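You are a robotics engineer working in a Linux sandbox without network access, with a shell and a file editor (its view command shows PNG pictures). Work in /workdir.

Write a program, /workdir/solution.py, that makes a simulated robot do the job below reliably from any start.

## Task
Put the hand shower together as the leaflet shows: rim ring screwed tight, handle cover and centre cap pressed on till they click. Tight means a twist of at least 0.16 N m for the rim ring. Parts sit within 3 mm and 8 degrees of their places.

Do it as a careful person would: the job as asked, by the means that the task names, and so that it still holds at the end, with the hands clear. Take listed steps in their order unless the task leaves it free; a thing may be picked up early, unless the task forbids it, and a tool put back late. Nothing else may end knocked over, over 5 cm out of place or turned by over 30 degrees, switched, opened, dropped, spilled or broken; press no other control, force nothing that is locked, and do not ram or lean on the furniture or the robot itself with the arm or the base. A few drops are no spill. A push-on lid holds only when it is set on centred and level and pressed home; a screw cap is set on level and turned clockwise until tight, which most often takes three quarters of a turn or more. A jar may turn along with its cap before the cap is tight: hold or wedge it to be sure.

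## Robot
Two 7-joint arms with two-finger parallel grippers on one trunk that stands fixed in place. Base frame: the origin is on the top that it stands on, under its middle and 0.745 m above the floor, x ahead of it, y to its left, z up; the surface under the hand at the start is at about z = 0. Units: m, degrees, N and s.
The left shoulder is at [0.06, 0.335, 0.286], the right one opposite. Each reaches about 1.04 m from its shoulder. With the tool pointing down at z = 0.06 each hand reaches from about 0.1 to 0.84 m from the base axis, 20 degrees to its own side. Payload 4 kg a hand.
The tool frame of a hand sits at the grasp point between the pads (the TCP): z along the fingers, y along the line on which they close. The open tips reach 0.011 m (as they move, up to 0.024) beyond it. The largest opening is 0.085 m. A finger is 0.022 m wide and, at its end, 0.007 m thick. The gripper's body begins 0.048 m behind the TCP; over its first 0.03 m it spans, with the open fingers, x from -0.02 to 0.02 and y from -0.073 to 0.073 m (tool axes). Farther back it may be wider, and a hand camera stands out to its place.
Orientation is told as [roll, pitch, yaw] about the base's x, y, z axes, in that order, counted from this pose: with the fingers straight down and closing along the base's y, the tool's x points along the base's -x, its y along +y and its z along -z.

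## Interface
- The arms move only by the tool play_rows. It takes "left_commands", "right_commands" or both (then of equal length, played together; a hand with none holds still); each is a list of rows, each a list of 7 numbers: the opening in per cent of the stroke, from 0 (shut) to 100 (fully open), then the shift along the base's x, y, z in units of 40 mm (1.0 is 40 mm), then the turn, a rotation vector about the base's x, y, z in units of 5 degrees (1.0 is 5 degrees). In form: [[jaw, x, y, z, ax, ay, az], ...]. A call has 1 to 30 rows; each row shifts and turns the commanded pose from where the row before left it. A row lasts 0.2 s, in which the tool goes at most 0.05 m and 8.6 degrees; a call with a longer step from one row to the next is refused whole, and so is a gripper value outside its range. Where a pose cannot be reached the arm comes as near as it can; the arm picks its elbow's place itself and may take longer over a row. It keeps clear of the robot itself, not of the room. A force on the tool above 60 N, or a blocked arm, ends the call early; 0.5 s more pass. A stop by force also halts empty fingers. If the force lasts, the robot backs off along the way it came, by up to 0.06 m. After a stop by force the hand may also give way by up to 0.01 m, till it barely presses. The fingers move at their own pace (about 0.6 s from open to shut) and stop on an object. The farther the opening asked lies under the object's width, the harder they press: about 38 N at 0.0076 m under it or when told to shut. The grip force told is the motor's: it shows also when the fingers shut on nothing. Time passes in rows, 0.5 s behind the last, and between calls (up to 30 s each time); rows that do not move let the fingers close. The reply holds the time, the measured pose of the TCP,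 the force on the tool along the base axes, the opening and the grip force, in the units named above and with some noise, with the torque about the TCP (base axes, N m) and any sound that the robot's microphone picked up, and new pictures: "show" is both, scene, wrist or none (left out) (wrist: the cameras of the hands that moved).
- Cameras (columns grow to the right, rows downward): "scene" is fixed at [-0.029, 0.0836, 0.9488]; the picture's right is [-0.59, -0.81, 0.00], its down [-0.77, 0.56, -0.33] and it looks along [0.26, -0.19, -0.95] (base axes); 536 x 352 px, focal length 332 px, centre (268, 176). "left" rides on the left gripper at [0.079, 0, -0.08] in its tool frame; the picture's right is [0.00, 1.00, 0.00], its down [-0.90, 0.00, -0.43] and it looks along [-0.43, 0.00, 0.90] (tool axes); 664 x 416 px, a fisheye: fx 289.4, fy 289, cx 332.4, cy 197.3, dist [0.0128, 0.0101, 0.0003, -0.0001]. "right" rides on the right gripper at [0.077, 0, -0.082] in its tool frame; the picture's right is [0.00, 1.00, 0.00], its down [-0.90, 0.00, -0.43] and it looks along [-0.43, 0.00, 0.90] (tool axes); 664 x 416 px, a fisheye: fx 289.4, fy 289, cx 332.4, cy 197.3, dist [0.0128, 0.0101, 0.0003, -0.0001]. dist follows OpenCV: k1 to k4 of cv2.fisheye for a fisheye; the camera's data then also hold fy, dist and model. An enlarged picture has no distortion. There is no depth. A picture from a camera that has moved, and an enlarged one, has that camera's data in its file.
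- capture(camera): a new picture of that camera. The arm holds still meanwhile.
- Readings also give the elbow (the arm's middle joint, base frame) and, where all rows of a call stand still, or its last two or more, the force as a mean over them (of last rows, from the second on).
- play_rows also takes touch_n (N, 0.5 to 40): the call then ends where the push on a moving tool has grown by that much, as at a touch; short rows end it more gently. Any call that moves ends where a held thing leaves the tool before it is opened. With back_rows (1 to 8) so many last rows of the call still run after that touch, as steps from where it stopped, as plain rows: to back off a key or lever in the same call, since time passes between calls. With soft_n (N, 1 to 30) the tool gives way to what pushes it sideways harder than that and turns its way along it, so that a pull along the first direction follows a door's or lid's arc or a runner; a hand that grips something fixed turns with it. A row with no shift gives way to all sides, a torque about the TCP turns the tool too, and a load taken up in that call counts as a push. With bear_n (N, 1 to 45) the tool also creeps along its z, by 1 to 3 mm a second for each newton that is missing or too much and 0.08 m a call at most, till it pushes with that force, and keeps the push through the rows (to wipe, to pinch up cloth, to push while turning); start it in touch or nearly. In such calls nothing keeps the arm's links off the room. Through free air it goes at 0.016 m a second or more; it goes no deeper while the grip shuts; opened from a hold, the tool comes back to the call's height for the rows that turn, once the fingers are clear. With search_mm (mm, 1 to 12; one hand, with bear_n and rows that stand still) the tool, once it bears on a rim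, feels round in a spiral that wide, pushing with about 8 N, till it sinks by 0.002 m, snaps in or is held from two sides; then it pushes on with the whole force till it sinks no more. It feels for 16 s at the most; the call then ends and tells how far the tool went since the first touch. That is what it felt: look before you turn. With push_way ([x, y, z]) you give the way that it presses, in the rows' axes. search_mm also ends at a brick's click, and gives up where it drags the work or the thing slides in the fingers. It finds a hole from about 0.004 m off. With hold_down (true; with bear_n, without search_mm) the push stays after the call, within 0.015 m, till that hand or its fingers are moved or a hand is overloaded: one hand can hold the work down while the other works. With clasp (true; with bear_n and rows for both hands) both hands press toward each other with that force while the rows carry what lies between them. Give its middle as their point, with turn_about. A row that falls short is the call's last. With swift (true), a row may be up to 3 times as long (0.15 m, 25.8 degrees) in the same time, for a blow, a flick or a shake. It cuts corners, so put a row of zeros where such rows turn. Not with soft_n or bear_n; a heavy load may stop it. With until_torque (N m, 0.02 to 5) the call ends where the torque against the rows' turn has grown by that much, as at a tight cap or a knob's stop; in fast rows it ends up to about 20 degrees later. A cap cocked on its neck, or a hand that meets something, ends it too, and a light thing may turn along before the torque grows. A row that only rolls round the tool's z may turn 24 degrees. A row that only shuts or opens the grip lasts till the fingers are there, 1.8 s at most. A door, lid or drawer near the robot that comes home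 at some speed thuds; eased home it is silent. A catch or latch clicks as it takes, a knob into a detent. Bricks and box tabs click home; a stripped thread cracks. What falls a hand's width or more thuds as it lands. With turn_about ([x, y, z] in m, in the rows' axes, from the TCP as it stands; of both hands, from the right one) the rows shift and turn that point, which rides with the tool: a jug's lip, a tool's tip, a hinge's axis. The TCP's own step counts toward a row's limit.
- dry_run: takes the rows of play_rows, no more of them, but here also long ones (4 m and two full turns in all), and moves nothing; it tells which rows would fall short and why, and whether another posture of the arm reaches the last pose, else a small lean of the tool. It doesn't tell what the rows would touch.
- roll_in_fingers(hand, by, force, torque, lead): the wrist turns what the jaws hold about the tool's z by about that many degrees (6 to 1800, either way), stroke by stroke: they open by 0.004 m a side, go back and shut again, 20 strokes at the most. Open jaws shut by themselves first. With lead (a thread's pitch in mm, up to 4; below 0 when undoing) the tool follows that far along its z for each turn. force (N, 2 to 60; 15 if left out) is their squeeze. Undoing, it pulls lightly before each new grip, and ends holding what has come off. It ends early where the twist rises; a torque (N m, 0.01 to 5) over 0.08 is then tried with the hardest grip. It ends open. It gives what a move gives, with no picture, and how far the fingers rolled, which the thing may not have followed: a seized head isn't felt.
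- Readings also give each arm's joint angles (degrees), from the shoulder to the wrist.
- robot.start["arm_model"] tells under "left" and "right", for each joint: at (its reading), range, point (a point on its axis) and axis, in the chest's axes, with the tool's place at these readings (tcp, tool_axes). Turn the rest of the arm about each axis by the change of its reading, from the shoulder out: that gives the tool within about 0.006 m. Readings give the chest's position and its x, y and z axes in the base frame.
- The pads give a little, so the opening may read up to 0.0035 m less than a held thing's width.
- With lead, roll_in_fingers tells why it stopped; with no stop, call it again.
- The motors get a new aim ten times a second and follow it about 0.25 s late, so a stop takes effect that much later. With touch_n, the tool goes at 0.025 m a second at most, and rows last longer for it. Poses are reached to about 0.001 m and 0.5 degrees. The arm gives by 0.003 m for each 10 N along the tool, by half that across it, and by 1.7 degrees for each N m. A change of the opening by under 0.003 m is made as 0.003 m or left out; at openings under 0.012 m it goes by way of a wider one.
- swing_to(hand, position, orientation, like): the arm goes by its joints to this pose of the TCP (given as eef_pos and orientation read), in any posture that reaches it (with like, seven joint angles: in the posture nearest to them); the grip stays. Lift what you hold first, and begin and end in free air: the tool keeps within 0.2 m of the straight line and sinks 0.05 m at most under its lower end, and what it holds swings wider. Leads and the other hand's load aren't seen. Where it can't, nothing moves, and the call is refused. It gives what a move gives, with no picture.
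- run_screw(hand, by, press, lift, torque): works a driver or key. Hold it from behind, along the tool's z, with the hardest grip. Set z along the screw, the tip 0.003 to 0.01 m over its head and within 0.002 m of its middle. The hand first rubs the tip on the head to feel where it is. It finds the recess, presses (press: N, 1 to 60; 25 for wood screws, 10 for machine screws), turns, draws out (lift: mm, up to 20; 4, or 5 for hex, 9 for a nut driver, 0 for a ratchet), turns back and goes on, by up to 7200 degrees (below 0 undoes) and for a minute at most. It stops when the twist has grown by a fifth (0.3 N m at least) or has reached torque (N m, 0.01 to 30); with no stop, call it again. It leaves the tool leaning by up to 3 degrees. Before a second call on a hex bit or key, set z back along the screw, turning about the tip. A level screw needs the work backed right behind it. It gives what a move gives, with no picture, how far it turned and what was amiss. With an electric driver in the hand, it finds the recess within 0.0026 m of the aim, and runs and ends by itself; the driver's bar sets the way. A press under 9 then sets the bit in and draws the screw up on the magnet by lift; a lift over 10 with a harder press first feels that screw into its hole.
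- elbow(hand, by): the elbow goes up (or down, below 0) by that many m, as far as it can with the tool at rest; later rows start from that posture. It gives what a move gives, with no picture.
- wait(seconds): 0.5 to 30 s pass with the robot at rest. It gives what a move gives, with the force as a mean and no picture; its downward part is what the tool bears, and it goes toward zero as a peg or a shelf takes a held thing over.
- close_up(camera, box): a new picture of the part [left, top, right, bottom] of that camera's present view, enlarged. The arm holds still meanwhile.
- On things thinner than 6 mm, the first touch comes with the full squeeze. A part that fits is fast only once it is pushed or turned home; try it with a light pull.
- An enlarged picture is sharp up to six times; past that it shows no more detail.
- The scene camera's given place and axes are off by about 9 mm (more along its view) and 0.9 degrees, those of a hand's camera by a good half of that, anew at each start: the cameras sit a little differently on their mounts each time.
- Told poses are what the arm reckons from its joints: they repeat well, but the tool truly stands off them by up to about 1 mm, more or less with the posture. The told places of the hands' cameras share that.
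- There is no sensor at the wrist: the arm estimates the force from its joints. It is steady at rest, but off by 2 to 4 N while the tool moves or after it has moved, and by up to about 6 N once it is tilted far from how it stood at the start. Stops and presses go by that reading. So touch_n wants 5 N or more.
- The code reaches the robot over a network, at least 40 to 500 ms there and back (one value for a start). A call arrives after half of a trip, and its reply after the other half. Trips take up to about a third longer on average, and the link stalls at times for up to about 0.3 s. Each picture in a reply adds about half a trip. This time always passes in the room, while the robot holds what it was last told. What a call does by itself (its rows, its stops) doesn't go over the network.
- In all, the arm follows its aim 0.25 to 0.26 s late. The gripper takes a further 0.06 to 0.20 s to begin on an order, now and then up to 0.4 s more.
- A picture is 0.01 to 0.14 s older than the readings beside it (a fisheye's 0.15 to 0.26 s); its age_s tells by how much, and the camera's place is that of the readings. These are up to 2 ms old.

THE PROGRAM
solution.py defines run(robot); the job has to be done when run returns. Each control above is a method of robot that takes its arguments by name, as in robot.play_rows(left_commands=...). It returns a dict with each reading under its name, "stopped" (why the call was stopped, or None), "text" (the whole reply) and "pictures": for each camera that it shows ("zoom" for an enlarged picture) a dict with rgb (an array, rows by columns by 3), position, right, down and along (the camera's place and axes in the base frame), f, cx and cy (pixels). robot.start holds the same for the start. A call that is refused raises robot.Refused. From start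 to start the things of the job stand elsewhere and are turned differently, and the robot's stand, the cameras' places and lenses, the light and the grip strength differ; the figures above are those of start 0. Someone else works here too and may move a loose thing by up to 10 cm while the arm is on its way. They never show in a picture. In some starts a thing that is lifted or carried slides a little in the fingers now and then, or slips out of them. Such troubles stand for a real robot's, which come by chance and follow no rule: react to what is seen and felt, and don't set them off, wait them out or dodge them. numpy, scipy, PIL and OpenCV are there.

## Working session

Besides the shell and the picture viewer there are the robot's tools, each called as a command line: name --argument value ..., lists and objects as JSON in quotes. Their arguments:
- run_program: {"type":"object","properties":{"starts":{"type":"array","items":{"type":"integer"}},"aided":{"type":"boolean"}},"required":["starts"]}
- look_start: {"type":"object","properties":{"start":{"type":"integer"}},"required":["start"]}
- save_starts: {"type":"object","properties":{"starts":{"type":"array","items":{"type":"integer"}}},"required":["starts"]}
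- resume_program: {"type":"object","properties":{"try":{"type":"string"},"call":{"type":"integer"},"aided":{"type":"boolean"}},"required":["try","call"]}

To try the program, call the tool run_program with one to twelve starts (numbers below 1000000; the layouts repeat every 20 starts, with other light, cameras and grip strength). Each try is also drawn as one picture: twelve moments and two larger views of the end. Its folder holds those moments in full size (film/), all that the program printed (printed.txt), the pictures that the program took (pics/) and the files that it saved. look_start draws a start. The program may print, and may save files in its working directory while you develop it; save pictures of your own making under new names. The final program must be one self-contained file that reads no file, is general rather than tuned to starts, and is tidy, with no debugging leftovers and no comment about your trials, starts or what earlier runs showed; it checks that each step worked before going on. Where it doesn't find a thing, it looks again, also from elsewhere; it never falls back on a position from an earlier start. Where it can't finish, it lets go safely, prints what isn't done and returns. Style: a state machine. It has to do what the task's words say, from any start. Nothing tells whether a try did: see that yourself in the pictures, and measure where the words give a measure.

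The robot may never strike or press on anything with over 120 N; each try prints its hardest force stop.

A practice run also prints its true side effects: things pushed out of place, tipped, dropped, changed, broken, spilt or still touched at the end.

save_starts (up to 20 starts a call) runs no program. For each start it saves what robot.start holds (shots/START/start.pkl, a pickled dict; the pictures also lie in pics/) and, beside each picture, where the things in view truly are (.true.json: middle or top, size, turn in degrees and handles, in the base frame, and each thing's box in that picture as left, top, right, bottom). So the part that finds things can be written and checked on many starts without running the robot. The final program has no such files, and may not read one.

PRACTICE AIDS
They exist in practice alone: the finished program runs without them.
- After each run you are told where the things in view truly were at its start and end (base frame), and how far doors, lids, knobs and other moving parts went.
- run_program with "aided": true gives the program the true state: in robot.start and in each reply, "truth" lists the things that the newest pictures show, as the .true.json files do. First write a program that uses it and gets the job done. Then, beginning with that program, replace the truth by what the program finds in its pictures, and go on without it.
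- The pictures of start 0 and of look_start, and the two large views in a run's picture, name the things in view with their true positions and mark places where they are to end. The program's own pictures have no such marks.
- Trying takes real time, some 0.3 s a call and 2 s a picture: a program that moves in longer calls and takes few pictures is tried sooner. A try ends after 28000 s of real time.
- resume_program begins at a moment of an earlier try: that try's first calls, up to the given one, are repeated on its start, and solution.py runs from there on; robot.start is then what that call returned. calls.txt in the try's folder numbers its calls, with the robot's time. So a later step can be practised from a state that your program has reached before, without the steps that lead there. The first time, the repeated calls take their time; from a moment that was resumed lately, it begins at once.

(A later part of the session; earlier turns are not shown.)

```bash
cd /workdir && cat src/30_fit.py src/40_things.py
```

```text
# ---------------------------------------------------------------- fitting shapes to pictures

@dataclass(frozen=True)
class Pose:
    centre: np.ndarray
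    turn: Rotation

    @staticmethod
    def flat(xy, z, yaw=0.0):
        return Pose(at(xy, z), about_z(yaw))

    @property
    def yaw(self):
        return bearing(self.turn.apply([1.0, 0.0, 0.0]))

    @property
    def up(self):
        return self.turn.apply([0.0, 0.0, 1.0])

    @property
    def tilt(self):
        return float(np.degrees(np.arccos(np.clip(self.up[2], -1.0, 1.0))))

    def carry(self, points):
        return self.centre + points @ self.turn.as_matrix().T

    def local(self, points):
        return (points - self.centre) @ self.turn.as_matrix()

    def xy(self, u, v):
        return self.carry(np.array([u, v, 0.0]) * MM)[:2]

    def nudged(self, change, frame):
        """Shifted by change[:3] and turned by change[3:] (degrees), both in the axes of `frame`."""
        return Pose(self.centre + frame.apply(change[:3]),
                    Rotation.from_rotvec(frame.apply(change[3:]), degrees=True) * self.turn)


@dataclass(frozen=True)
class Circle:
    """A level circle (mm). With `side` 1 or -1, only the half toward or away from the camera."""
    radius: float
    height: float
    shade: str = 'any'
    side: int = 0
    inward: bool = False

    def trace(self, eye):
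        angles = np.linspace(0.0, 2 * np.pi, int(np.clip(4 * self.radius, 32, 90)), endpoint=False)
        out = np.stack([np.cos(angles), np.sin(angles), 0 * angles], axis=1)
        points = (self.radius * out + [0.0, 0.0, self.height]) * MM
        sight = eye - points
        facing = (out * sight).sum(axis=1) / np.linalg.norm(sight, axis=1)
        keep = self.side * facing >= 0.05 * abs(self.side)
        return points[keep], np.cross([0.0, 0.0, -1.0 if self.inward else 1.0], out[keep])


@dataclass(frozen=True)
class Line:
    """A straight edge (mm); its shade falls toward its right."""
    start: tuple
    end: tuple
    shade: str = 'any'
    count: int = 30

    def trace(self, eye):
        points = np.linspace(self.start, self.end, self.count) * MM
        return points, np.tile((points[-1] - points[0]) / np.linalg.norm(points[-1] - points[0]), (self.count, 1))


@dataclass(frozen=True)
class Outline:
    """The silhouette of the convex body with these corners (mm)."""
    corners: np.ndarray
    shade: str
    count: int = 140

    def trace(self, eye):
        corners = self.corners * MM
        back = eye / np.linalg.norm(eye)
        right = np.cross([0.3, 0.9, 0.1], back)
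        right /= np.linalg.norm(right)
        rays = corners - eye
        flat = rays @ np.stack([right, np.cross(back, right)], axis=1) / -(rays @ back)[:, None]
        order = ConvexHull(flat).vertices
        loop = np.append(order, order[0])
        run = np.append(0.0, np.cumsum(np.linalg.norm(np.diff(flat[loop], axis=0), axis=1)))
        stops = (np.arange(self.count) + 0.5) / self.count * run[-1]
        side = np.searchsorted(run, stops) - 1
        along = np.diff(corners[loop], axis=0)[side]
        share = (stops - run[side]) / np.diff(run)[side]
        return corners[loop][side] + share[:, None] * along, along / np.linalg.norm(along, axis=1, keepdims=True)


def drum(radius, low, high, axis=2):
    """Corners (mm) of a cylinder along the given axis."""
    angles = np.linspace(0.0, 2 * np.pi, 48, endpoint=False)
    ends = [np.stack([radius * np.cos(angles), radius * np.sin(angles), 0 * angles + h], axis=1) for h in (low, high)]
    return np.roll(np.vstack(ends), axis - 2, axis=1)


def traced(picture, edge, pose):
    """An edge's points in the shape's frame, their pixels, and its outward normals in the picture."""
    points, tangents = edge.trace(pose.local(picture.place))
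    pixels = picture.project(pose.carry(points))
    step = picture.project(pose.carry(points + 1e-5 * tangents)) - pixels
    normals = np.stack([-step[:, 1], step[:, 0]], axis=1) / (np.linalg.norm(step, axis=1, keepdims=True) + 1e-12)
    return points, pixels, normals


def keyed(normals, shade):
    """The normals in the form of that shade's edge field."""
    if shade != 'any':
        return normals
    return np.stack([normals[:, 0] ** 2 - normals[:, 1] ** 2, 2 * normals.prod(axis=1)], axis=1)


def sweep(pictures, shape, poses, reach, pitch):
    """The pose that lies best on the pictures' edges, among `poses` shifted over a level grid (mm)."""
    ticks = np.arange(-round(reach / pitch), round(reach / pitch) + 1) * pitch * MM
    shifts = np.stack([*np.meshgrid(ticks, ticks), np.zeros((len(ticks), len(ticks)))], axis=-1).reshape(-1, 3)
    score = np.zeros((len(poses), len(shifts)))
    for picture in pictures:
        sigma = max(1.0, 0.7 * pitch * MM * picture.scale(poses[0].centre))
        fields = {name: edge_field(picture.shade(name), sigma, name != 'any') for name in {e.shade for e in shape}}
        limit = np.array(picture.rgb.shape[1::-1]) - 1
        for (index, pose), edge in product(enumerate(poses), shape):
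            points, _, normals = traced(picture, edge, pose)
            pixels = picture.project(pose.carry(points[::2])[None] + shifts[:, None])
            column, row = np.moveaxis(np.clip(np.rint(pixels), 0, limit).astype(int), -1, 0)
            agreement = (fields[edge.shade][row, column] * keyed(normals[::2], edge.shade)).sum(axis=2)
            score[index] += (agreement * picture.shows(pixels)).sum(axis=1)
    index, shift = np.unravel_index(score.argmax(), score.shape)
    return Pose(poses[index].centre + shifts[shift], poses[index].turn)


@dataclass
class Match:
    """Points of a shape, and the edges of one picture that were found across from them."""
    picture: Picture
    points: np.ndarray
    normals: np.ndarray
    targets: np.ndarray
    weights: np.ndarray
    scale: float

    def misses(self, pose):
        pixels = self.picture.project(pose.carry(self.points))
        return ((pixels - self.targets) * self.normals).sum(axis=1) / self.scale


def match(picture, shape, pose, reach):
    scale = picture.scale(pose.centre)
    sigma = max(0.8, 0.15 * MM * scale)
    steps = np.arange(-np.ceil(2 * reach * scale) - 2, np.ceil(2 * reach * scale) + 3) / 2
    smooth = {name: blurred(picture.shade(name), sigma) for name in {e.shade for e in shape}}
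    found = []
    for edge in shape:
        points, pixels, normals = traced(picture, edge, pose)
        profile = sample(smooth[edge.shade], pixels[:, None] + steps[None, :, None] * normals[:, None])
        slope = np.gradient(profile, axis=1) * 2 * np.hypot(sigma, 1.5)
        strength = np.linalg.norm(slope, axis=2) if edge.shade == 'any' else np.maximum(-slope[..., 0], 0.0)
        peaked = (strength[:, 1:-1] >= strength[:, :-2]) & (strength[:, 1:-1] > strength[:, 2:])
        merit = peaked * np.sqrt(strength[:, 1:-1]) * np.exp(-0.5 * (steps[1:-1] / (0.8 * reach * scale)) ** 2)
        index, rows = merit.argmax(axis=1) + 1, np.arange(len(points))
        before, peak, after = (strength[rows, index + k] for k in (-1, 0, 1))
        offset = steps[index] + np.clip(0.25 * (after - before) / (2 * peak - before - after + 1e-9), -0.5, 0.5)
        weights = ramp(peak, 0.012, 0.05) * (merit.max(axis=1) > 0) * picture.shows(pixels)
        found.append((points, normals, pixels + offset[:, None] * normals, weights))
    return Match(picture, *(np.concatenate(column) for column in zip(*found)), scale)


@dataclass
class Sighting:
    pose: Pose
    support: float
    matches: list


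def settle(pictures, shape, start, spread, reaches=(1.2, 0.7, 0.5), frame=Rotation.identity()):
    """Fits the pose to the edges. `spread` (mm and degrees) is how far each of its six parts may give."""
    spread = np.array(spread, float) * [MM, MM, MM, 1.0, 1.0, 1.0]
    free = spread > 0
    give = np.zeros(free.sum())

    def posed(values):
        change = np.zeros(6)
        change[free] = values * spread[free]
        return start.nudged(change, frame)

    for reach in reaches:
        matches = [match(picture, shape, posed(give), reach * MM) for picture in pictures]

        def misfit(values):
            pose = posed(values)
            return np.concatenate([m.misses(pose) * m.weights / (0.3 * reach * MM) for m in matches] + [values])

        give = least_squares(misfit, give, loss='cauchy', max_nfev=15).x
    pose = posed(give)
    close = [m.weights * (np.abs(m.misses(pose)) < max(0.35 * MM, 0.8 / m.scale)) for m in matches]
    return Sighting(pose, float(np.concatenate(close).mean()), matches)


def along_sight(picture, pose, distances):
    """The pose moved nearer and farther (mm) along the camera's line of sight."""
    sight = (pose.centre - picture.place) / np.linalg.norm(pose.centre - picture.place)
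    return [Pose(pose.centre + sight * distance * MM, pose.turn) for distance in distances]


def bundle(pictures, shape, pose):
    """The camera's mount and the shape's level place that agree best with all pictures."""
    matches = []
    for picture in pictures:
        rough = sweep([picture], shape, along_sight(picture, pose, range(-15, 16, 3)), 20, 0.8)
        rough = sweep([picture], shape, along_sight(picture, rough, range(-3, 4)), 1.2, 0.2)
        matches += settle([picture], shape, rough, (2, 2, 2, 0, 0, 0), (0.5, 0.4)).matches

    def misfit(values):
        for picture in pictures:
            picture.correct(values[:6])
        placed = Pose(pose.centre + at(values[6:], 0.0), pose.turn)
        return np.concatenate([m.misses(placed) * m.weights / MM for m in matches]
                              + [values[:3] / (4 * MM), values[3:6] / np.radians(0.5)])

    values = least_squares(misfit, np.zeros(8), loss='soft_l1', x_scale=MM).x
    misfit(values)
    return values[:6], settle(pictures, shape, Pose(pose.centre + at(values[6:], 0.0), pose.turn), (1, 1, 0, 0, 0, 0), (0.5,))


# ---------------------------------------------------------------- the things (mm)

def disc_patch(inner, outer, height):
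    angles = np.linspace(0.0, 2 * np.pi, 24, endpoint=False)
    return np.array([[r * np.cos(a), r * np.sin(a), height] for r in np.linspace(inner, outer, 4) for a in angles]) * MM


def bar_patch(length, width, height):
    return np.array([[u, v, height] for u in np.linspace(-length, length, 24) for v in np.linspace(-width, width, 5)]) * MM


def slab(length, profile):
    return np.array([[u, side * v, z] for u in (-length, length) for side in (-1, 1) for v, z in profile], float)


@dataclass(frozen=True, eq=False)
class Kind:
    """A thing: how it looks, how it is held and where it belongs. Heights are those of its middle."""
    name: str
    shape: tuple            # its edges
    patch: np.ndarray       # points of its top ...
    shade: str              # ... which have this shade
    sure: float = 0.0       # the share of its edges that a good fit finds
    size: tuple = (0, 0, 0)
    depth: float = 0.0      # how far below its middle the fingertips go
    entry: float = 0.0      # the height at which it can first meet the body
    entered: float = 0.0    # below this it has found its way in
    seat: float = 0.0
    probe: float = 0.0      # the opening at which the fingertips feel its top

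    @property
    def long(self):
        return self.size[0] > self.size[1]


BOARD = Kind('board', (Outline(slab(290, [(125, -0.1), (125, 0)]), 'board'),), bar_patch(270, 110, 0), 'board')
CARTRIDGE = Kind(
    'bead cartridge',
    (Outline(drum(8.45, 32, 39.3, axis=0), 'orange', 60), Outline(drum(8.45, -39.3, -32, axis=0), 'orange', 60),
     Outline(drum(7.5, -39.3, 39.3, axis=0), 'orange', 40)),
    bar_patch(37, 4, 7), 'orange', sure=0.45, size=(79, 17, 17), depth=4.0, entry=44.0, entered=29.0, seat=24.5)
COVER = Kind(
    'handle cover', (Outline(slab(40, [(12.7, 3.5), (11.7, 6), (9.7, 7)]), 'sky'),),
    bar_patch(36, 8, 7), 'sky', sure=0.7, size=(81, 26, 14), depth=4.0, entry=42.5, entered=33.0, seat=30.0)
WHEEL = Kind(
    'swirl wheel',
    (Outline(drum(23, -4, 3.6), 'blue'), Circle(21, 4, 'light', inward=True), Circle(4.8, 4, 'light', inward=True)),
    disc_patch(7, 20, 3), 'blue', sure=0.6, size=(46, 46, 8), depth=1.2, entry=58.5, entered=51.0, seat=22.0, probe=12.5)
SPREADER = Kind(
    'spreader plate',
    (Outline(drum(23.05, -3.6, 4), 'green'), Circle(23.1, 4, side=1), Circle(4.7, 3.8, 'light', inward=True)),
    disc_patch(7, 21, 4), 'green', sure=0.7, size=(46, 46, 8), depth=1.2, entry=58.5, entered=51.0, seat=30.0, probe=12.5)
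NOZZLE = Kind(
    'nozzle plate', (Circle(22.95, 6), Circle(21.25, 6), Circle(7.25, 6), Circle(4.5, 5, 'light', inward=True)),
    disc_patch(7, 20, 6), 'grey', sure=0.7, size=(46, 46, 12), depth=3.0, entry=60.5, entered=53.0, seat=40.0, probe=16.0)
SEAL = Kind(
    'rim seal', (Outline(drum(30, -1, 1.4), 'red'), Circle(27, 0.5, 'red', inward=True)),
    disc_patch(28.2, 28.8, 1.5), 'orange', sure=0.6, size=(59, 59, 4), depth=2.3, entry=50.0, entered=51.0, seat=34.0)
RING = Kind(
    'rim ring', (Circle(20.8, 6.3), Circle(28.3, 6.5), Circle(29.75, 4.3), Circle(29.8, -6.5, side=1)),
    disc_patch(22.5, 27, 6.5), 'grey', sure=0.65, size=(60, 60, 13), depth=3.0, entry=52.5, entered=49.0, seat=43.0, probe=43.0)
CAP = Kind(
    'centre cap', (Circle(9.05, 4.1, 'light'), Circle(9.1, -5.8, side=1)),
    disc_patch(1, 6, 5), 'grey', sure=0.8, size=(18, 18, 12), depth=3.0, entry=60.5, entered=56.0, seat=53.0)
PARTS = (CARTRIDGE, COVER, WHEEL, SPREADER, NOZZLE, SEAL, RING, CAP)

# The body's frame lies in the middle of the cup's rim, with the board's axes.
BOARD_TOP, RIM_TOP, WALL_TOP, STAND_TOP = 12 * MM, 44 * MM, 22 * MM, 22 * MM
CUP_ON_BOARD, STAND_ON_BOARD, CHANNEL_ON_BODY = (-35, -20), (-225, -45), (96.3, 0)
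SEAL_WALL_RADIUS, SEAL_WALL = 27.1 * MM, 4.5 * MM
POST = (Circle(4.03, 8.8, 'light'), Circle(2.85, 10.5))
OPEN_CUP = POST + (Circle(23.9, -1.2, 'light', inward=True), Circle(24.8, 0), Circle(26, 0),
                   Circle(26.85, -1.4, side=-1), Circle(30, -12, side=1))
RINGED_CUP = POST + (Circle(20.8, 5.3), Circle(28.3, 5.5), Circle(29.75, 3.3))
CHANNEL = (tuple(Line((-36, v, 0), (36, v, 0)) for v in (-12.9, -9.8, 9.8, 12.9))
           + tuple(Line((u, v - 0.9, 0), (u, v + 0.9, 0), count=8) for u in (-40.8, 40.8) for v in (-11.35, 11.35)))


def likeness(picture, kind, pose):
    """How well the patch of a thing at this pose has its shade, from 0 to 1."""
    return float(sample(picture.shade(kind.shade), picture.project(pose.carry(kind.patch))).mean())


class Plan(Picture):
    """A level plane as seen from straight above, pieced together from pictures; later ones lie on top."""

    def __init__(self, pictures, frame, half, pitch):
        self.frame, self.pitch = frame, pitch
        self.middle = np.rint(np.array(half) / pitch)
        columns, rows = np.meshgrid(*(np.arange(2 * n + 1) for n in self.middle))
        self.points = frame.carry(np.stack([columns - self.middle[0], self.middle[1] - rows, 0 * rows], axis=-1) * pitch)
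        self.place = frame.centre + [0.0, 0.0, 1000.0]
        self.rgb = np.zeros(self.points.shape, np.float32)
        self.tint, self.shades = np.ones(3), {}
        for picture in pictures:
            shown = picture.shows(picture.project(self.points))
            self.rgb[shown] = picture.colours(self.points[shown])

    def project(self, points):
        return self.middle + self.frame.local(points)[..., :2] * [1.0, -1.0] / self.pitch

    def gather(self, image, pixels, values):
        """At each place, the mean of the image times the values, at these pixels counted from the middle."""
        offsets = np.rint(pixels - self.middle).astype(int)
        size = np.abs(offsets).max()
        total = 0.0
        for channel in range(image.shape[2]):
            kernel = np.zeros((2 * size + 1, 2 * size + 1), np.float32)
            np.add.at(kernel, (offsets[:, 1] + size, offsets[:, 0] + size), values[:, channel])
            total += cv2.filter2D(image[..., channel].astype(np.float32), -1, kernel, borderType=cv2.BORDER_CONSTANT)
        return total / len(pixels)

    def search(self, kind, yaws, allowed=True, count=3):
        """The likeliest places of a thing, best first, as (score, xy, yaw)."""
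        fields = {name: edge_field(self.shade(name), 1.3, name != 'any') for name in {e.shade for e in kind.shape}}
        maps = []
        for yaw in yaws:
            pose = Pose.flat(self.frame.centre, self.frame.centre[2], yaw)
            edges = []
            for edge in kind.shape:
                _, pixels, normals = traced(self, edge, pose)
                if len(pixels):
                    edges.append(self.gather(fields[edge.shade], pixels, keyed(normals, edge.shade)))
            patch = self.gather(self.shade(kind.shade), self.project(pose.carry(kind.patch)), np.ones((len(kind.patch), 1)))
            maps.append(np.maximum(np.mean(edges, axis=0), 0.0) * patch * allowed)
        score, turned = np.max(maps, axis=0), np.argmax(maps, axis=0)
        found = []
        for _ in range(count):
            place = np.unravel_index(score.argmax(), score.shape)
            found.append((float(score[place]), self.points[place][:2], float(yaws[turned[place]])))
            score[np.linalg.norm(self.points - self.points[place], axis=2) < 25 * MM] = 0.0
        return found


def turned(pose, angles, axis=(0.0, 0.0, 1.0)):
    return [Pose(pose.centre, Rotation.from_rotvec(np.multiply(axis, a), degrees=True) * pose.turn) for a in angles]


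def fit_flat(picture, kind, guess, reach=18):
    """Fits a thing that lies level at the guessed height."""
    rough = sweep([picture], kind.shape, turned(guess, range(-12, 13, 3) if kind.long else [0]), reach, 1.0)
    rough = sweep([picture], kind.shape, turned(rough, range(-2, 3) if kind.long else [0]), 3, 0.3)
    return settle([picture], kind.shape, rough, (2, 2, 0, 0, 0, 3 if kind.long else 0), (0.8, 0.5))


def fit_tilted(pictures, kind, guess):
    """Fits a thing at any height and slope, from pictures taken from different places."""
    if kind.long:
        slopes = turned(guess, range(-30, 31, 10), guess.turn.apply([0.0, 1.0, 0.0]))
    else:
        slopes = [guess] + [pose for a in range(0, 360, 30) for pose in turned(guess, (15, 30, 45), at(way(a), 0.0))]
    poses = [pose for slope in slopes for pose in along_sight(pictures[0], slope, range(-42, 19, 6))]
    rough = sweep(pictures, kind.shape, poses, 10, 2.0)
    spread = (5, 5, 5, 0, 15, 8) if kind.long else (5, 5, 5, 15, 15, 0)
    return settle(pictures, kind.shape, rough, spread, (3, 2, 1.2, 0.8, 0.5), rough.turn)
```

```bash
cd /workdir && cat src/50_hand.py src/60_plan.py
```

```text
# ---------------------------------------------------------------- the hands

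STROKE = 85.3 * MM
REACH = (0.243, 0.715)
HIGH_Z = 0.36
TRAVEL_Z = 0.105
TOUCH = 6.0         # N
TIGHT = 0.4         # N m
PITCH = 2.0         # mm


def tip_length(gap):
    """How far the fingertips reach beyond the TCP at this opening."""
    return np.sqrt(0.0571 ** 2 - (gap / 2 - 0.0049) ** 2) - 0.0322


class Hand:
    """One arm with the tool pointing down. Its `tool` frame has x toward the camera and z up."""

    def __init__(self, robot, side):
        self.robot, self.side = robot, side
        self.sign = 1.0 if side == 'left' else -1.0
        self.shoulder = np.array([0.06, 0.335 * self.sign])
        self.jaw = 100.0
        self.snapped = False
        self.parked = False
        self.mount, self.tint = None, None
        self.read(robot.start)
        self.resync()
        self.lens = Picture(robot.start['pictures'][side])
        self.eye = self.tool.local(self.lens.place)
        self.eye_axes = self.tool.turn.inv().as_matrix() @ self.lens.axes

    def read(self, reply):
        self.text = reply['text']
        self.place = np.array(reply[self.side + '_eef_pos'], float)
        told = Rotation.from_euler('xyz', reply[self.side + '_orientation'], degrees=True)
        self.turn = told * about_z(180.0)
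        self.tool = Pose(self.place, self.turn)
        self.push = reply[self.side + '_contact_force'][2]
        self.gap = reply[self.side + '_finger_gap']
        self.snapped = self.snapped or bool(re.search(r'heard:.*(snap|click)', self.text))

    def resync(self):
        self.aim, self.aim_turn = self.place.copy(), self.turn

    @property
    def heading(self):
        return self.tool.yaw

    @property
    def tips(self):
        return self.place[2] - tip_length(self.gap)

    def span(self, xy):
        return float(np.linalg.norm(xy[:2] - self.shoulder))

    def azimuth(self, xy):
        return bearing(xy[:2] - self.shoulder)

    def roll(self, xy, heading):
        """The wrist's turn from its middle, where the camera points away from the shoulder."""
        return wrap(heading - self.azimuth(xy))

    def within(self, xy, near=REACH[0], far=REACH[1]):
        """The nearest place that lies in this band around the shoulder."""
        return self.shoulder + np.clip(self.span(xy), near, far) * way(self.azimuth(xy))

    def play(self, poses, **options):
        """Runs through (place, turn) poses, one a row. Returns why it ended early, or None."""
        for first in range(0, len(poses), 30):
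            start, rows = self.aim.copy(), []
            for place, turn in poses[first:first + 30]:
                spin = (turn * self.aim_turn.inv()).as_rotvec(degrees=True)
                rows.append([float(x) for x in (self.jaw, *((place - self.aim) / 0.04), *(spin / 5.0))])
                self.aim, self.aim_turn = np.array(place, float), turn
            reply = self.robot.play_rows(**{self.side + '_commands': rows}, **options)
            self.read(reply)
            line = self.aim - start
            if "lies on the row's line" in self.text and np.linalg.norm(line) > 0:
                line /= np.linalg.norm(line)
                self.aim = start + line * ((self.place - start) @ line)
                return reply['stopped']
            if reply['stopped'] or 'out of reach' in self.text:
                self.resync()
                return reply['stopped'] or 'out of reach'
        return None

    def move(self, xy=None, z=None, heading=None, gap=None, step=0.035, rest=0, **options):
        """A straight move that stays clear of the shoulder; the wrist turns the way that keeps it off its limit."""
        goal = at(self.aim if xy is None else xy, self.aim[2] if z is None else z)
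        if gap is not None:
            self.jaw = float(np.clip(100.0 * gap / STROKE, 0.0, 100.0))
        now = Pose(self.aim, self.aim_turn).yaw
        swing = 0.0
        if heading is not None:
            swing = (wrap(self.azimuth(goal) - self.azimuth(self.aim))
                     + self.roll(goal, heading) - self.roll(self.aim, now))
        count = int(max(1, np.ceil(np.linalg.norm(goal - self.aim) / step), np.ceil(abs(swing) / 8.0)))
        nearest = min(self.span(self.aim), self.span(goal), REACH[0] + 0.02)
        poses = []
        for share in np.arange(1, count + 1) / count:
            place = self.aim + (goal - self.aim) * share
            poses.append((at(self.within(place, nearest, np.inf), place[2]), about_z(now + swing * share)))
        return self.play(poses + poses[-1:] * rest, **options)

    def arrive(self, xy, z):
        """A short move, repeated with the remaining miss added until the hand is over the place."""
        stop = self.move(xy, z, step=0.012, rest=1)
        for _ in range(4):
            miss = xy - self.place[:2]
            if stop or np.linalg.norm(miss) < 0.25 * MM:
                break
            stop = self.move(self.aim[:2] + miss, rest=1)
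        return stop

    def lower(self, z, step=1.5 * MM, force=TOUCH):
        """Goes down to this height, or till it touches. Returns whether it touched."""
        return bool(self.move(z=z, step=step, touch_n=force))

    def grip(self, gap):
        return self.move(gap=gap, rest=3)

    def screw(self, degrees):
        """Turns what lies between the fingers along the ring's thread. Returns how far they rolled."""
        self.read(self.robot.roll_in_fingers(hand=self.side, by=degrees, force=25.0, torque=TIGHT * (1 + (degrees < 0)),
                                             lead=float(np.copysign(PITCH, degrees))))
        self.resync()
        self.jaw = min(100.0, 100.0 * self.gap / STROKE) * (degrees > 0)
        return abs(float(re.search(r'fingers rolled: (-?[\d.]+)', self.text).group(1)))

    def swing(self, xy, heading):
        """Goes by the joints to a high pose, with the elbow up and in the arm's own plane."""
        span, rise, upper, fore = self.span(xy), HIGH_Z + 0.0235, 0.4208, 0.3143
        far = np.hypot(span, rise)
        elbow = np.degrees(np.arccos(np.clip((far ** 2 - upper ** 2 - fore ** 2) / (2 * upper * fore), -1, 1)))
        lean = np.degrees(np.arctan2(span, rise)
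                          - np.arccos(np.clip((far ** 2 + upper ** 2 - fore ** 2) / (2 * upper * far), -1, 1)))
        like = (-self.sign * self.azimuth(xy), lean, 0.0, elbow, 0.0, 180.0 - lean - elbow,
                -self.sign * self.roll(xy, heading))
        self.read(self.robot.swing_to(hand=self.side, position=[float(x) for x in at(xy, HIGH_Z)],
                                      orientation=[0.0, 0.0, float(wrap(heading + 180.0))],
                                      like=[float(q) for q in like]))
        self.aim, self.aim_turn = at(xy, HIGH_Z), about_z(heading)
        if np.linalg.norm(self.place - self.aim) > 4 * MM:
            self.resync()
        self.parked = False

    def park(self):
        if not self.parked:
            self.move(self.within(self.aim, far=0.6), HIGH_Z)
            outward = 50.0 * self.sign
            self.swing(self.shoulder + 0.32 * way(outward), outward)
            self.parked = True

    def view(self, centre=None, radius=None):
        """A picture of the whole view, or an enlarged one of a ball in the room."""
        if centre is None:
            return Picture(self.robot.capture(camera=self.side)['pictures'][self.side], self.mount, self.tint)
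        lens = self.lens
        lens.told_place, lens.told_axes = self.tool.carry(self.eye), self.turn.as_matrix() @ self.eye_axes
        lens.correct(self.mount)
        middle = lens.project(centre)
        half = max(lens.f * np.arctan(radius / np.linalg.norm(centre - lens.place)), 40.0)
        size = np.array(lens.rgb.shape[1::-1])
        low = np.clip(middle - half, 0, size - 60)
        high = np.clip(middle + half, low + 60, size)
        reply = self.robot.close_up(camera=self.side, box=[int(x) for x in (*low, *high)])
        return Picture(reply['pictures']['zoom'], self.mount, self.tint)


# ---------------------------------------------------------------- choosing grasps

LEVEL = 4.0     # a part that slopes more than this is laid flat before it is put in


def stones(pose, start, end, radius, top):
    """Upright round obstacles as rows of (x, y, radius, top), along a line (mm) in the pose's frame."""
    count = 1 + int(np.hypot(*np.subtract(end, start)) / max(radius / 2, 4))
    return [(*pose.xy(*place), radius * MM, top * MM) for place in np.linspace(start, end, count)]


def fixtures(board):
    """The body with its pegs, the seal's stand, the cradle, the board's edge, the leaflet and the robot's columns."""
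    body = Pose.flat(board.xy(*CUP_ON_BOARD), 0.0, board.yaw)
    posts = [(body, (0, 0), 31, 50), (body, (0, 0), 5, 55), (board, STAND_ON_BOARD, 28.7, 22)]
    posts += [(body, (u, side * v), 4.5, 29) for u, v in ((-21.5, 28), (21.5, 28), (143, 19)) for side in (-1, 1)]
    posts += [(board, (u, v), 3, 20) for u in (181, 248.6) for v in (54.5, 75.5)]
    posts += [(Pose.flat((0.0, 0.0), 0.0), place, 55, 1000) for place in ((0, 0), (60, 335), (60, -335))]
    found = [stone for pose, place, radius, top in posts for stone in stones(pose, place, place, radius, top)]
    found += stones(body, (30, 0), (152, 0), 14, 37)
    for side in (-1, 1):
        found += stones(board, (-280, 115 * side), (280, 115 * side), 10, 12)
        found += stones(board, (280 * side, -115), (280 * side, 115), 10, 12)
    for height in range(20, 180, 20):
        found += stones(board, (-215, 162 + height / 2), (215, 162 + height / 2), 25, height + 10)
    return found


def footprint(kind, pose):
    length, width, height = kind.size
    half = (length - width) / 2
    return stones(pose, (-half, 0), (half, 0), width / 2 + (2 if kind.long else 0), pose.centre[2] / MM + height / 2)


@dataclass
class Grasp:
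    xy: np.ndarray
    heading: float
    tips: float
    width: float
    cost: float = 0.0
    hand: Hand = None

    @property
    def opening(self):
        return self.width + (11.5 if self.width < 10 * MM else 9) * MM

    def clearance(self, obstacles):
        """The least room between the open hand and the obstacles that are high enough to meet it."""
        inner, outer = self.width / 2 / MM + 1.5, self.opening / 2 / MM
        boxes = np.array([(-11, 11, inner, outer + 7, 0), (-12, 12, inner, outer + 15, 7), (-20, 20, inner, outer + 33, 27),
                          (-40, 40, 0, 73, 66), (0, 105, 0, 40, 73)]) * MM
        offset = obstacles[:, :2] - self.xy
        along, across = offset @ way(self.heading), np.abs(offset @ way(self.heading + 90))
        room = np.inf
        for back, front, near, far, height in boxes:
            distance = np.hypot(along - np.clip(along, back, front), across - np.clip(across, near, far))
            room = min(room, (distance - obstacles[:, 2])[obstacles[:, 3] > self.tips + height].min(initial=np.inf))
        return room


def wall_grasps(pose, floor):
    """The ways to pinch the seal's wall; where it slopes, near its highest point."""
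    found = []
    for angle in range(0, 360, 15):
        wall = pose.carry(at(SEAL_WALL_RADIUS * way(angle), 0.0))
        outward = bearing(wall - pose.centre)
        cost = (wrap(outward - bearing(-pose.up)) / 20) ** 2 if pose.tilt > LEVEL else 0.0
        found += [Grasp(wall[:2], outward + turn, max(wall[2] - SEAL.depth * MM, floor), SEAL_WALL, cost) for turn in (-90, 90)]
    return found


def grasps(kind, pose):
    """The ways to take a stiff thing: across its length, or across a level diameter."""
    xy, width, tips = pose.centre[:2], kind.size[1] * MM, pose.centre[2] - kind.depth * MM
    if kind.long:
        axis = pose.turn.apply([MM, 0.0, 0.0])
        found = [Grasp(xy + shift * axis[:2], pose.yaw + turn, tips + shift * axis[2], width, (shift / 10) ** 2)
                 for turn in (0, 180) for shift in range(-21, 22, 7)]
    elif pose.tilt > 10:
        downhill = bearing(pose.up)
        return [Grasp(xy + 3 * MM * way(downhill), downhill + turn + skew, min(tips, pose.centre[2] - 3 * MM), width,
                      (skew / 6) ** 2) for turn in (0, 180) for skew in (-12, 0, 12)]
    else:
        found = [Grasp(xy, heading, tips, width) for heading in range(0, 360, 10)]
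    if kind.size[2] > 10 and kind is not CARTRIDGE:
        found += [Grasp(g.xy, g.heading, g.tips + 5.8 * MM, width, g.cost + 6) for g in found]
    return found


def strain(hand, xy, heading):
    """How awkward a pose is for the arm; infinite where it is out of reach."""
    span, roll = hand.span(xy), abs(hand.roll(xy, heading))
    if not REACH[0] <= span <= REACH[1] or roll > 160:
        return np.inf
    return (max(0.27 - span, 0.0, span - 0.68) / 0.015) ** 2 + (roll / 90) ** 2 + (max(roll - 120, 0.0) / 10) ** 2


def crowding(room):
    return (max(7 * MM - room, 0.0) / (2 * MM)) ** 2 + (30.0 if room < 0 else 0.0)
```

```bash
cd /workdir && sed -n 1,300p src/70_job.py
```

```text
# ---------------------------------------------------------------- the job

class State(Enum):
    FIND_BOARD = auto()
    SURVEY = auto()
    APPROACH = auto()
    LOOSEN = auto()
    PICK = auto()
    SET_ASIDE = auto()
    ALIGN = auto()
    INSERT = auto()
    TIGHTEN = auto()
    PRESS = auto()
    CHECK = auto()
    CHECK_SEAL = auto()
    RECOVER = auto()
    FINISH = auto()


class Trouble(Exception):
    """A step did not go as it should."""


TROUBLE_LIMIT = 14
VISIT_LIMIT = 150
SEATED = 2 * MM


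class Job:
    """One method for each state; each returns the state that follows."""

    def __init__(self, robot):
        self.robot = robot
        self.hands = [Hand(robot, 'left'), Hand(robot, 'right')]
        self.hand = self.hands[0]
        self.todo = list(PARTS)
        self.body = None        # the cup's rim, with the board's axes
        self.lying = {}         # where each loose part was last seen
        self.grasp = None
        self.held = None        # the held part's pose in the tool's frame
        self.held_gap = 0.0
        self.looks = 0
        self.begin_part()

    def begin_part(self):
        self.visits = self.troubles = self.misses = 0
        self.handled = False    # it has been lifted
        self.fastened = False   # it has clicked, or is screwed tight
        self.refuted = []       # places where the part was thought to lie and didn't
        self.blocked = []       # grasps that didn't work
        self.taken = []         # places where something stood in the way

    def run(self):
        state = State.FIND_BOARD
        while state is not State.FINISH:
            self.visits += 1
            try:
                state = getattr(self, state.name.lower())()
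            except (Trouble, self.robot.Refused) as trouble:
                print(f'{self.kind.name}: {trouble}')
                self.troubles += 1
                state = State.RECOVER
            if self.troubles > TROUBLE_LIMIT or self.visits > VISIT_LIMIT:
                state = State.FINISH
        self.finish()

    # -- what is known

    @property
    def kind(self):
        return self.todo[0]

    @property
    def board(self):
        return Pose.flat(self.body.xy(*np.negative(CUP_ON_BOARD)), 0.0, self.body.yaw)

    @property
    def cup_shape(self):
        return OPEN_CUP if RING in self.todo else RINGED_CUP

    @property
    def seat(self):
        """Where the present part belongs."""
        xy = self.body.xy(*CHANNEL_ON_BODY) if self.kind.long else self.body.centre
        return Pose(at(xy, self.kind.seat * MM), self.body.turn)

    def seat_heading(self, hand):
        """Along the handle for long parts; for round ones near the present heading, with the wrist at ease."""
        xy = self.seat.centre
        if self.kind.long:
            return min((self.body.yaw, self.body.yaw + 180), key=lambda heading: abs(hand.roll(xy, heading)))
        return hand.azimuth(xy) + float(np.clip(hand.roll(xy, hand.heading), -45, 45))

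    def seat_strain(self, hand):
        return strain(hand, self.seat.centre, self.seat_heading(hand))

    def placer(self):
        """The hand that suits the seat."""
        return min(self.hands, key=lambda hand: self.seat_strain(hand) + 5.0 * (hand is not self.hand))

    def obstacles(self):
        others = [stone for kind, pose in self.lying.items() if kind is not self.kind for stone in footprint(kind, pose)]
        return np.array(fixtures(self.board) + others + self.taken)

    def on_stand(self, pose):
        return self.kind is SEAL and np.linalg.norm(pose.centre[:2] - self.board.xy(*STAND_ON_BOARD)) < 15 * MM

    def on_seat(self, pose):
        return np.linalg.norm((pose.centre - self.seat.centre)[:2]) < 15 * MM

    def rests(self, guess):
        """The heights at which the present part's middle may rest level at about this place."""
        if self.on_stand(guess):
            return [STAND_TOP]
        if self.on_seat(guess):
            return [guess.centre[2]]
        outside = (np.abs(self.board.local(guess.centre)[:2]) - [0.29, 0.125]).max()
        floors = [BOARD_TOP] * bool(outside < 12 * MM) + [0.0] * bool(outside > -5 * MM)
        return [floor + self.kind.size[2] * MM / 2 for floor in floors]

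    def holding(self):
        return self.held is not None and self.hand.gap > max(self.held_gap - 5 * MM, self.held_gap / 2)

    # -- moving

    def go(self, *place, **options):
        """A move through free air that has to arrive, with the held part still there."""
        for _ in range(3):
            stop = self.hand.move(*place, **options)
            self.confirm_hold()
            if stop is None:
                return
            if 'left the tool' not in stop:
                break
        raise Trouble(f'the move ended early ({stop})')

    def confirm_hold(self):
        if self.held is not None and not self.holding():
            self.held = None
            raise Trouble('it slipped out of the fingers')

    def rise(self, gap=None):
        if gap is not None:
            self.hand.grip(gap)
        self.go(z=max(TRAVEL_Z, self.hand.aim[2]), step=0.02)

    def look_from(self, xy, z, heading, **options):
        """Brings the hand to rest as near to this viewpoint as the arm allows."""
        far = min(REACH[1], np.sqrt(0.72 ** 2 - (z + 0.03) ** 2))
        self.go(self.hand.within(xy, REACH[0] + 0.01, far), z, heading, rest=2, **options)

    def use(self, hand):
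        """Makes this the working hand, with the other one out of the way and its camera calibrated."""
        if hand is not self.hand or hand.parked:
            self.hand.park()
            self.hand = hand
            hand.swing(hand.within(self.body.centre, far=0.6), hand.azimuth(self.body.centre))
        if hand.mount is None:
            self.calibrate()

    def calibrate(self):
        """Finds the camera's true place on the hand from views of the cup with the wrist turned."""
        hand, shape, cup = self.hand, self.cup_shape, self.body
        ahead = hand.azimuth(cup.centre)
        self.look_from(cup.centre[:2] - 0.06 * way(ahead), 0.19, ahead, gap=STROKE)
        pictures = [hand.view(cup.centre, 0.075)]
        board = np.median(pictures[0].colours(cup.carry(disc_patch(42, 60, -32))) / pictures[0].tint, axis=0)
        hand.tint = BOARD_COLOUR / (board / board.sum())
        cup = sweep(pictures, shape, along_sight(pictures[0], cup, (-10, 0, 10)), 40, 1.2)
        sight = cup.centre - pictures[0].place
        cup = Pose(cup.centre + sight * (RIM_TOP - cup.centre[2]) / sight[2], cup.turn)
        for roll in (-85, 0, 85):
            self.look_from(cup.centre[:2], 0.09, ahead + roll)
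            pictures.append(hand.view(cup.centre, 0.05))
        mount, sighting = bundle(pictures, shape, cup)
        if sighting.support < 0.5:
            self.body = None
            raise Trouble('the shower body is not where the board has it')
        hand.mount, self.body = mount, sighting.pose

    # -- the states

    def find_board(self):
        """Looks for the board from high up, and then for the body on it."""
        hand = self.hand
        for other in self.hands:
            if not other.parked:
                other.move(other.within(other.aim, far=0.6), HIGH_Z)
        next(other for other in self.hands if other is not hand).park()
        for place, heading in (((0.30, -0.05), 20.0), ((0.36, 0.12), 0.0), ((0.33, -0.16), -20.0)):
            hand.swing(hand.within(np.array(place) * [1.0, hand.sign], far=0.6), heading * hand.sign)
            hand.move(rest=2)
            picture = hand.view()
            plan = Plan([picture], Pose.flat((0.35, 0.0), BOARD_TOP), (0.55, 0.65), 5 * MM)
            score, xy, yaw = plan.search(BOARD, np.arange(0.0, 180.0, 3.0), count=1)[0]
            if score > 0.25:
                yaw += 180.0 * (way(yaw + 90) @ xy < 0)
                board = settle([picture], BOARD.shape, Pose.flat(xy, BOARD_TOP, yaw), (10, 10, 0, 0, 0, 3), (10, 5, 3)).pose
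                self.body = Pose.flat(board.xy(*CUP_ON_BOARD), RIM_TOP, board.yaw)
                self.calibrate()
                return State.SURVEY if self.held is None else State.ALIGN
        raise Trouble('the board is not in view')

    def survey(self):
        """Looks down on the whole board for the loose parts, from another place each time that one is missed."""
        self.use(self.hand)
        board, kind = self.board, self.kind
        u, v, z = ((0, -50, 0.30), (-130, -90, 0.27), (130, -90, 0.27), (0, 20, 0.34))[self.looks % 4]
        self.look_from(board.xy(u, v), z, board.yaw + 90, gap=STROKE)
        plan = Plan([self.hand.view()], Pose.flat(board.centre, 0.02, board.yaw), (0.44, 0.3), MM)
        on_board = board.local(plan.points)
        allowed = (on_board[..., 1] < 0.15) | (np.abs(on_board[..., 0]) > 0.25)
        off_cup = np.linalg.norm(plan.points[..., :2] - self.body.centre[:2], axis=2) > 22 * MM
        self.lying = {}
        for part in self.todo:
            where = allowed & off_cup
            for xy in self.refuted * (part is kind):
                where &= np.linalg.norm(plan.points[..., :2] - xy, axis=2) > 15 * MM
            score, xy, yaw = plan.search(part, board.yaw + np.arange(0.0, 180.0, 7.5) if part.long else [0.0], where, 1)[0]
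            if score > (0.45 if part.shade == 'grey' else 0.18):
                self.lying[part] = Pose.flat(xy, BOARD_TOP + part.size[2] * MM / 2, yaw)
        if kind in self.lying:
            return State.APPROACH
        self.looks += 1
        if self.looks % 4 == 0:
            self.refuted = []
        if self.handled:
            return State.CHECK
        raise Trouble('it is not in view')

    def choose_grasp(self, pose):
        kind, obstacles = self.kind, self.obstacles()
        best = None
        for grasp in wall_grasps(pose, STAND_TOP * self.on_stand(pose)) if kind is SEAL else grasps(kind, pose):
            room = Grasp(grasp.xy, grasp.heading, max(grasp.tips, (pose.tilt > 10) * 13 * MM), grasp.width).clearance(obstacles)
            for hand in self.hands:
                cost = grasp.cost + crowding(room) + strain(hand, grasp.xy, grasp.heading) + min(self.seat_strain(hand), 15.0)
                cost += (wrap(grasp.heading - hand.heading) / 120) ** 2 if hand is self.hand else 5.0
                cost += sum(20.0 for old in self.blocked if old.hand is hand and np.linalg.norm(old.xy - grasp.xy) < 12 * MM
                            and abs(wrap(old.heading - grasp.heading)) < 25)
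                if cost < (best.cost if best else np.inf):
                    best = Grasp(grasp.xy, grasp.heading, grasp.tips, grasp.width, cost, hand)
        if best is None:
            raise Trouble('it lies out of reach')
        return best

    def inspect(self, guess):
        """The part's pose, from where the hand is and, unless it lies level, from a second place. None if it isn't there."""
        hand, kind = self.hand, self.kind
        picture = hand.view(guess.centre, kind.size[0] * MM / 2 + 0.028)
        level = max((fit_flat(picture, kind, Pose.flat(guess.centre, z, guess.yaw)) for z in self.rests(guess)),
                    key=lambda sighting: sighting.support)
        seen = likeness(picture, kind, level.pose)
        if level.support >= kind.sure and seen > 0.5:
            return level.pose
        if seen < 0.25:
            return None
        inward = self.body.centre[:2] - hand.aim[:2]
        aside = way(hand.heading + 90) * np.sign(way(hand.heading + 90) @ inward + 1e-9)
        self.look_from(hand.aim[:2] + 0.05 * aside - 0.02 * way(hand.heading), TRAVEL_Z + 0.01, hand.heading)
        second = hand.view(level.pose.centre, kind.size[0] * MM / 2 + 0.03)
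        tilted = fit_tilted([picture, second], kind, level.pose)
        return tilted.pose if tilted.support >= 0.7 * kind.sure and likeness(second, kind, tilted.pose) > 0.5 else None

    def approach(self):
        """Goes over the part with the hand that suits it, and looks at it closely."""
        kind = self.kind
        if kind not in self.lying:
            return State.SURVEY
        guess = self.lying[kind]
        grasp = self.choose_grasp(guess)
        self.use(grasp.hand)
        self.blocked.append(grasp)
        self.go(grasp.hand.within(guess.centre), TRAVEL_Z, grasp.heading, gap=STROKE, rest=2)
        self.blocked.pop()
        pose = self.inspect(guess)
        if pose is None:
            self.refuted.append(self.lying.pop(kind).centre[:2])
            raise Trouble('it is not where it was seen')
        self.lying[kind] = pose
        self.grasp = self.choose_grasp(pose)
        if self.grasp.hand is not grasp.hand or np.linalg.norm((pose.centre - guess.centre)[:2]) > 15 * MM:
            return State.APPROACH
        return State.LOOSEN if self.on_stand(pose) and pose.tilt <= LEVEL else State.PICK

    def loosen(self):
        """Pushes one side of the seal up over the stand's spigot, so that the fingers can get at its wall."""
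        hand, grasp, seal = self.hand, self.grasp, self.lying[SEAL]
        middle, outward, tip = seal.centre[:2], bearing(grasp.xy - seal.centre[:2]), tip_length(0.0)
        self.blocked.append(grasp)
        self.go(middle + 39.5 * MM * way(outward), TRAVEL_Z, grasp.heading, gap=0.0, rest=2)
        hand.arrive(middle + 39.5 * MM * way(outward), 32 * MM + tip)
        if hand.lower(19.5 * MM + tip, 2 * MM):
            raise Trouble('the fingers met something on their way down')
        self.blocked.pop()
        self.go(hand.aim[:2] - 3 * MM * way(outward), step=2 * MM, rest=1)
        self.go(hand.aim[:2] - 4.5 * MM * way(outward), 23.5 * MM + tip, step=2 * MM, rest=1)
        self.go(z=40 * MM + tip, step=6 * MM)
```

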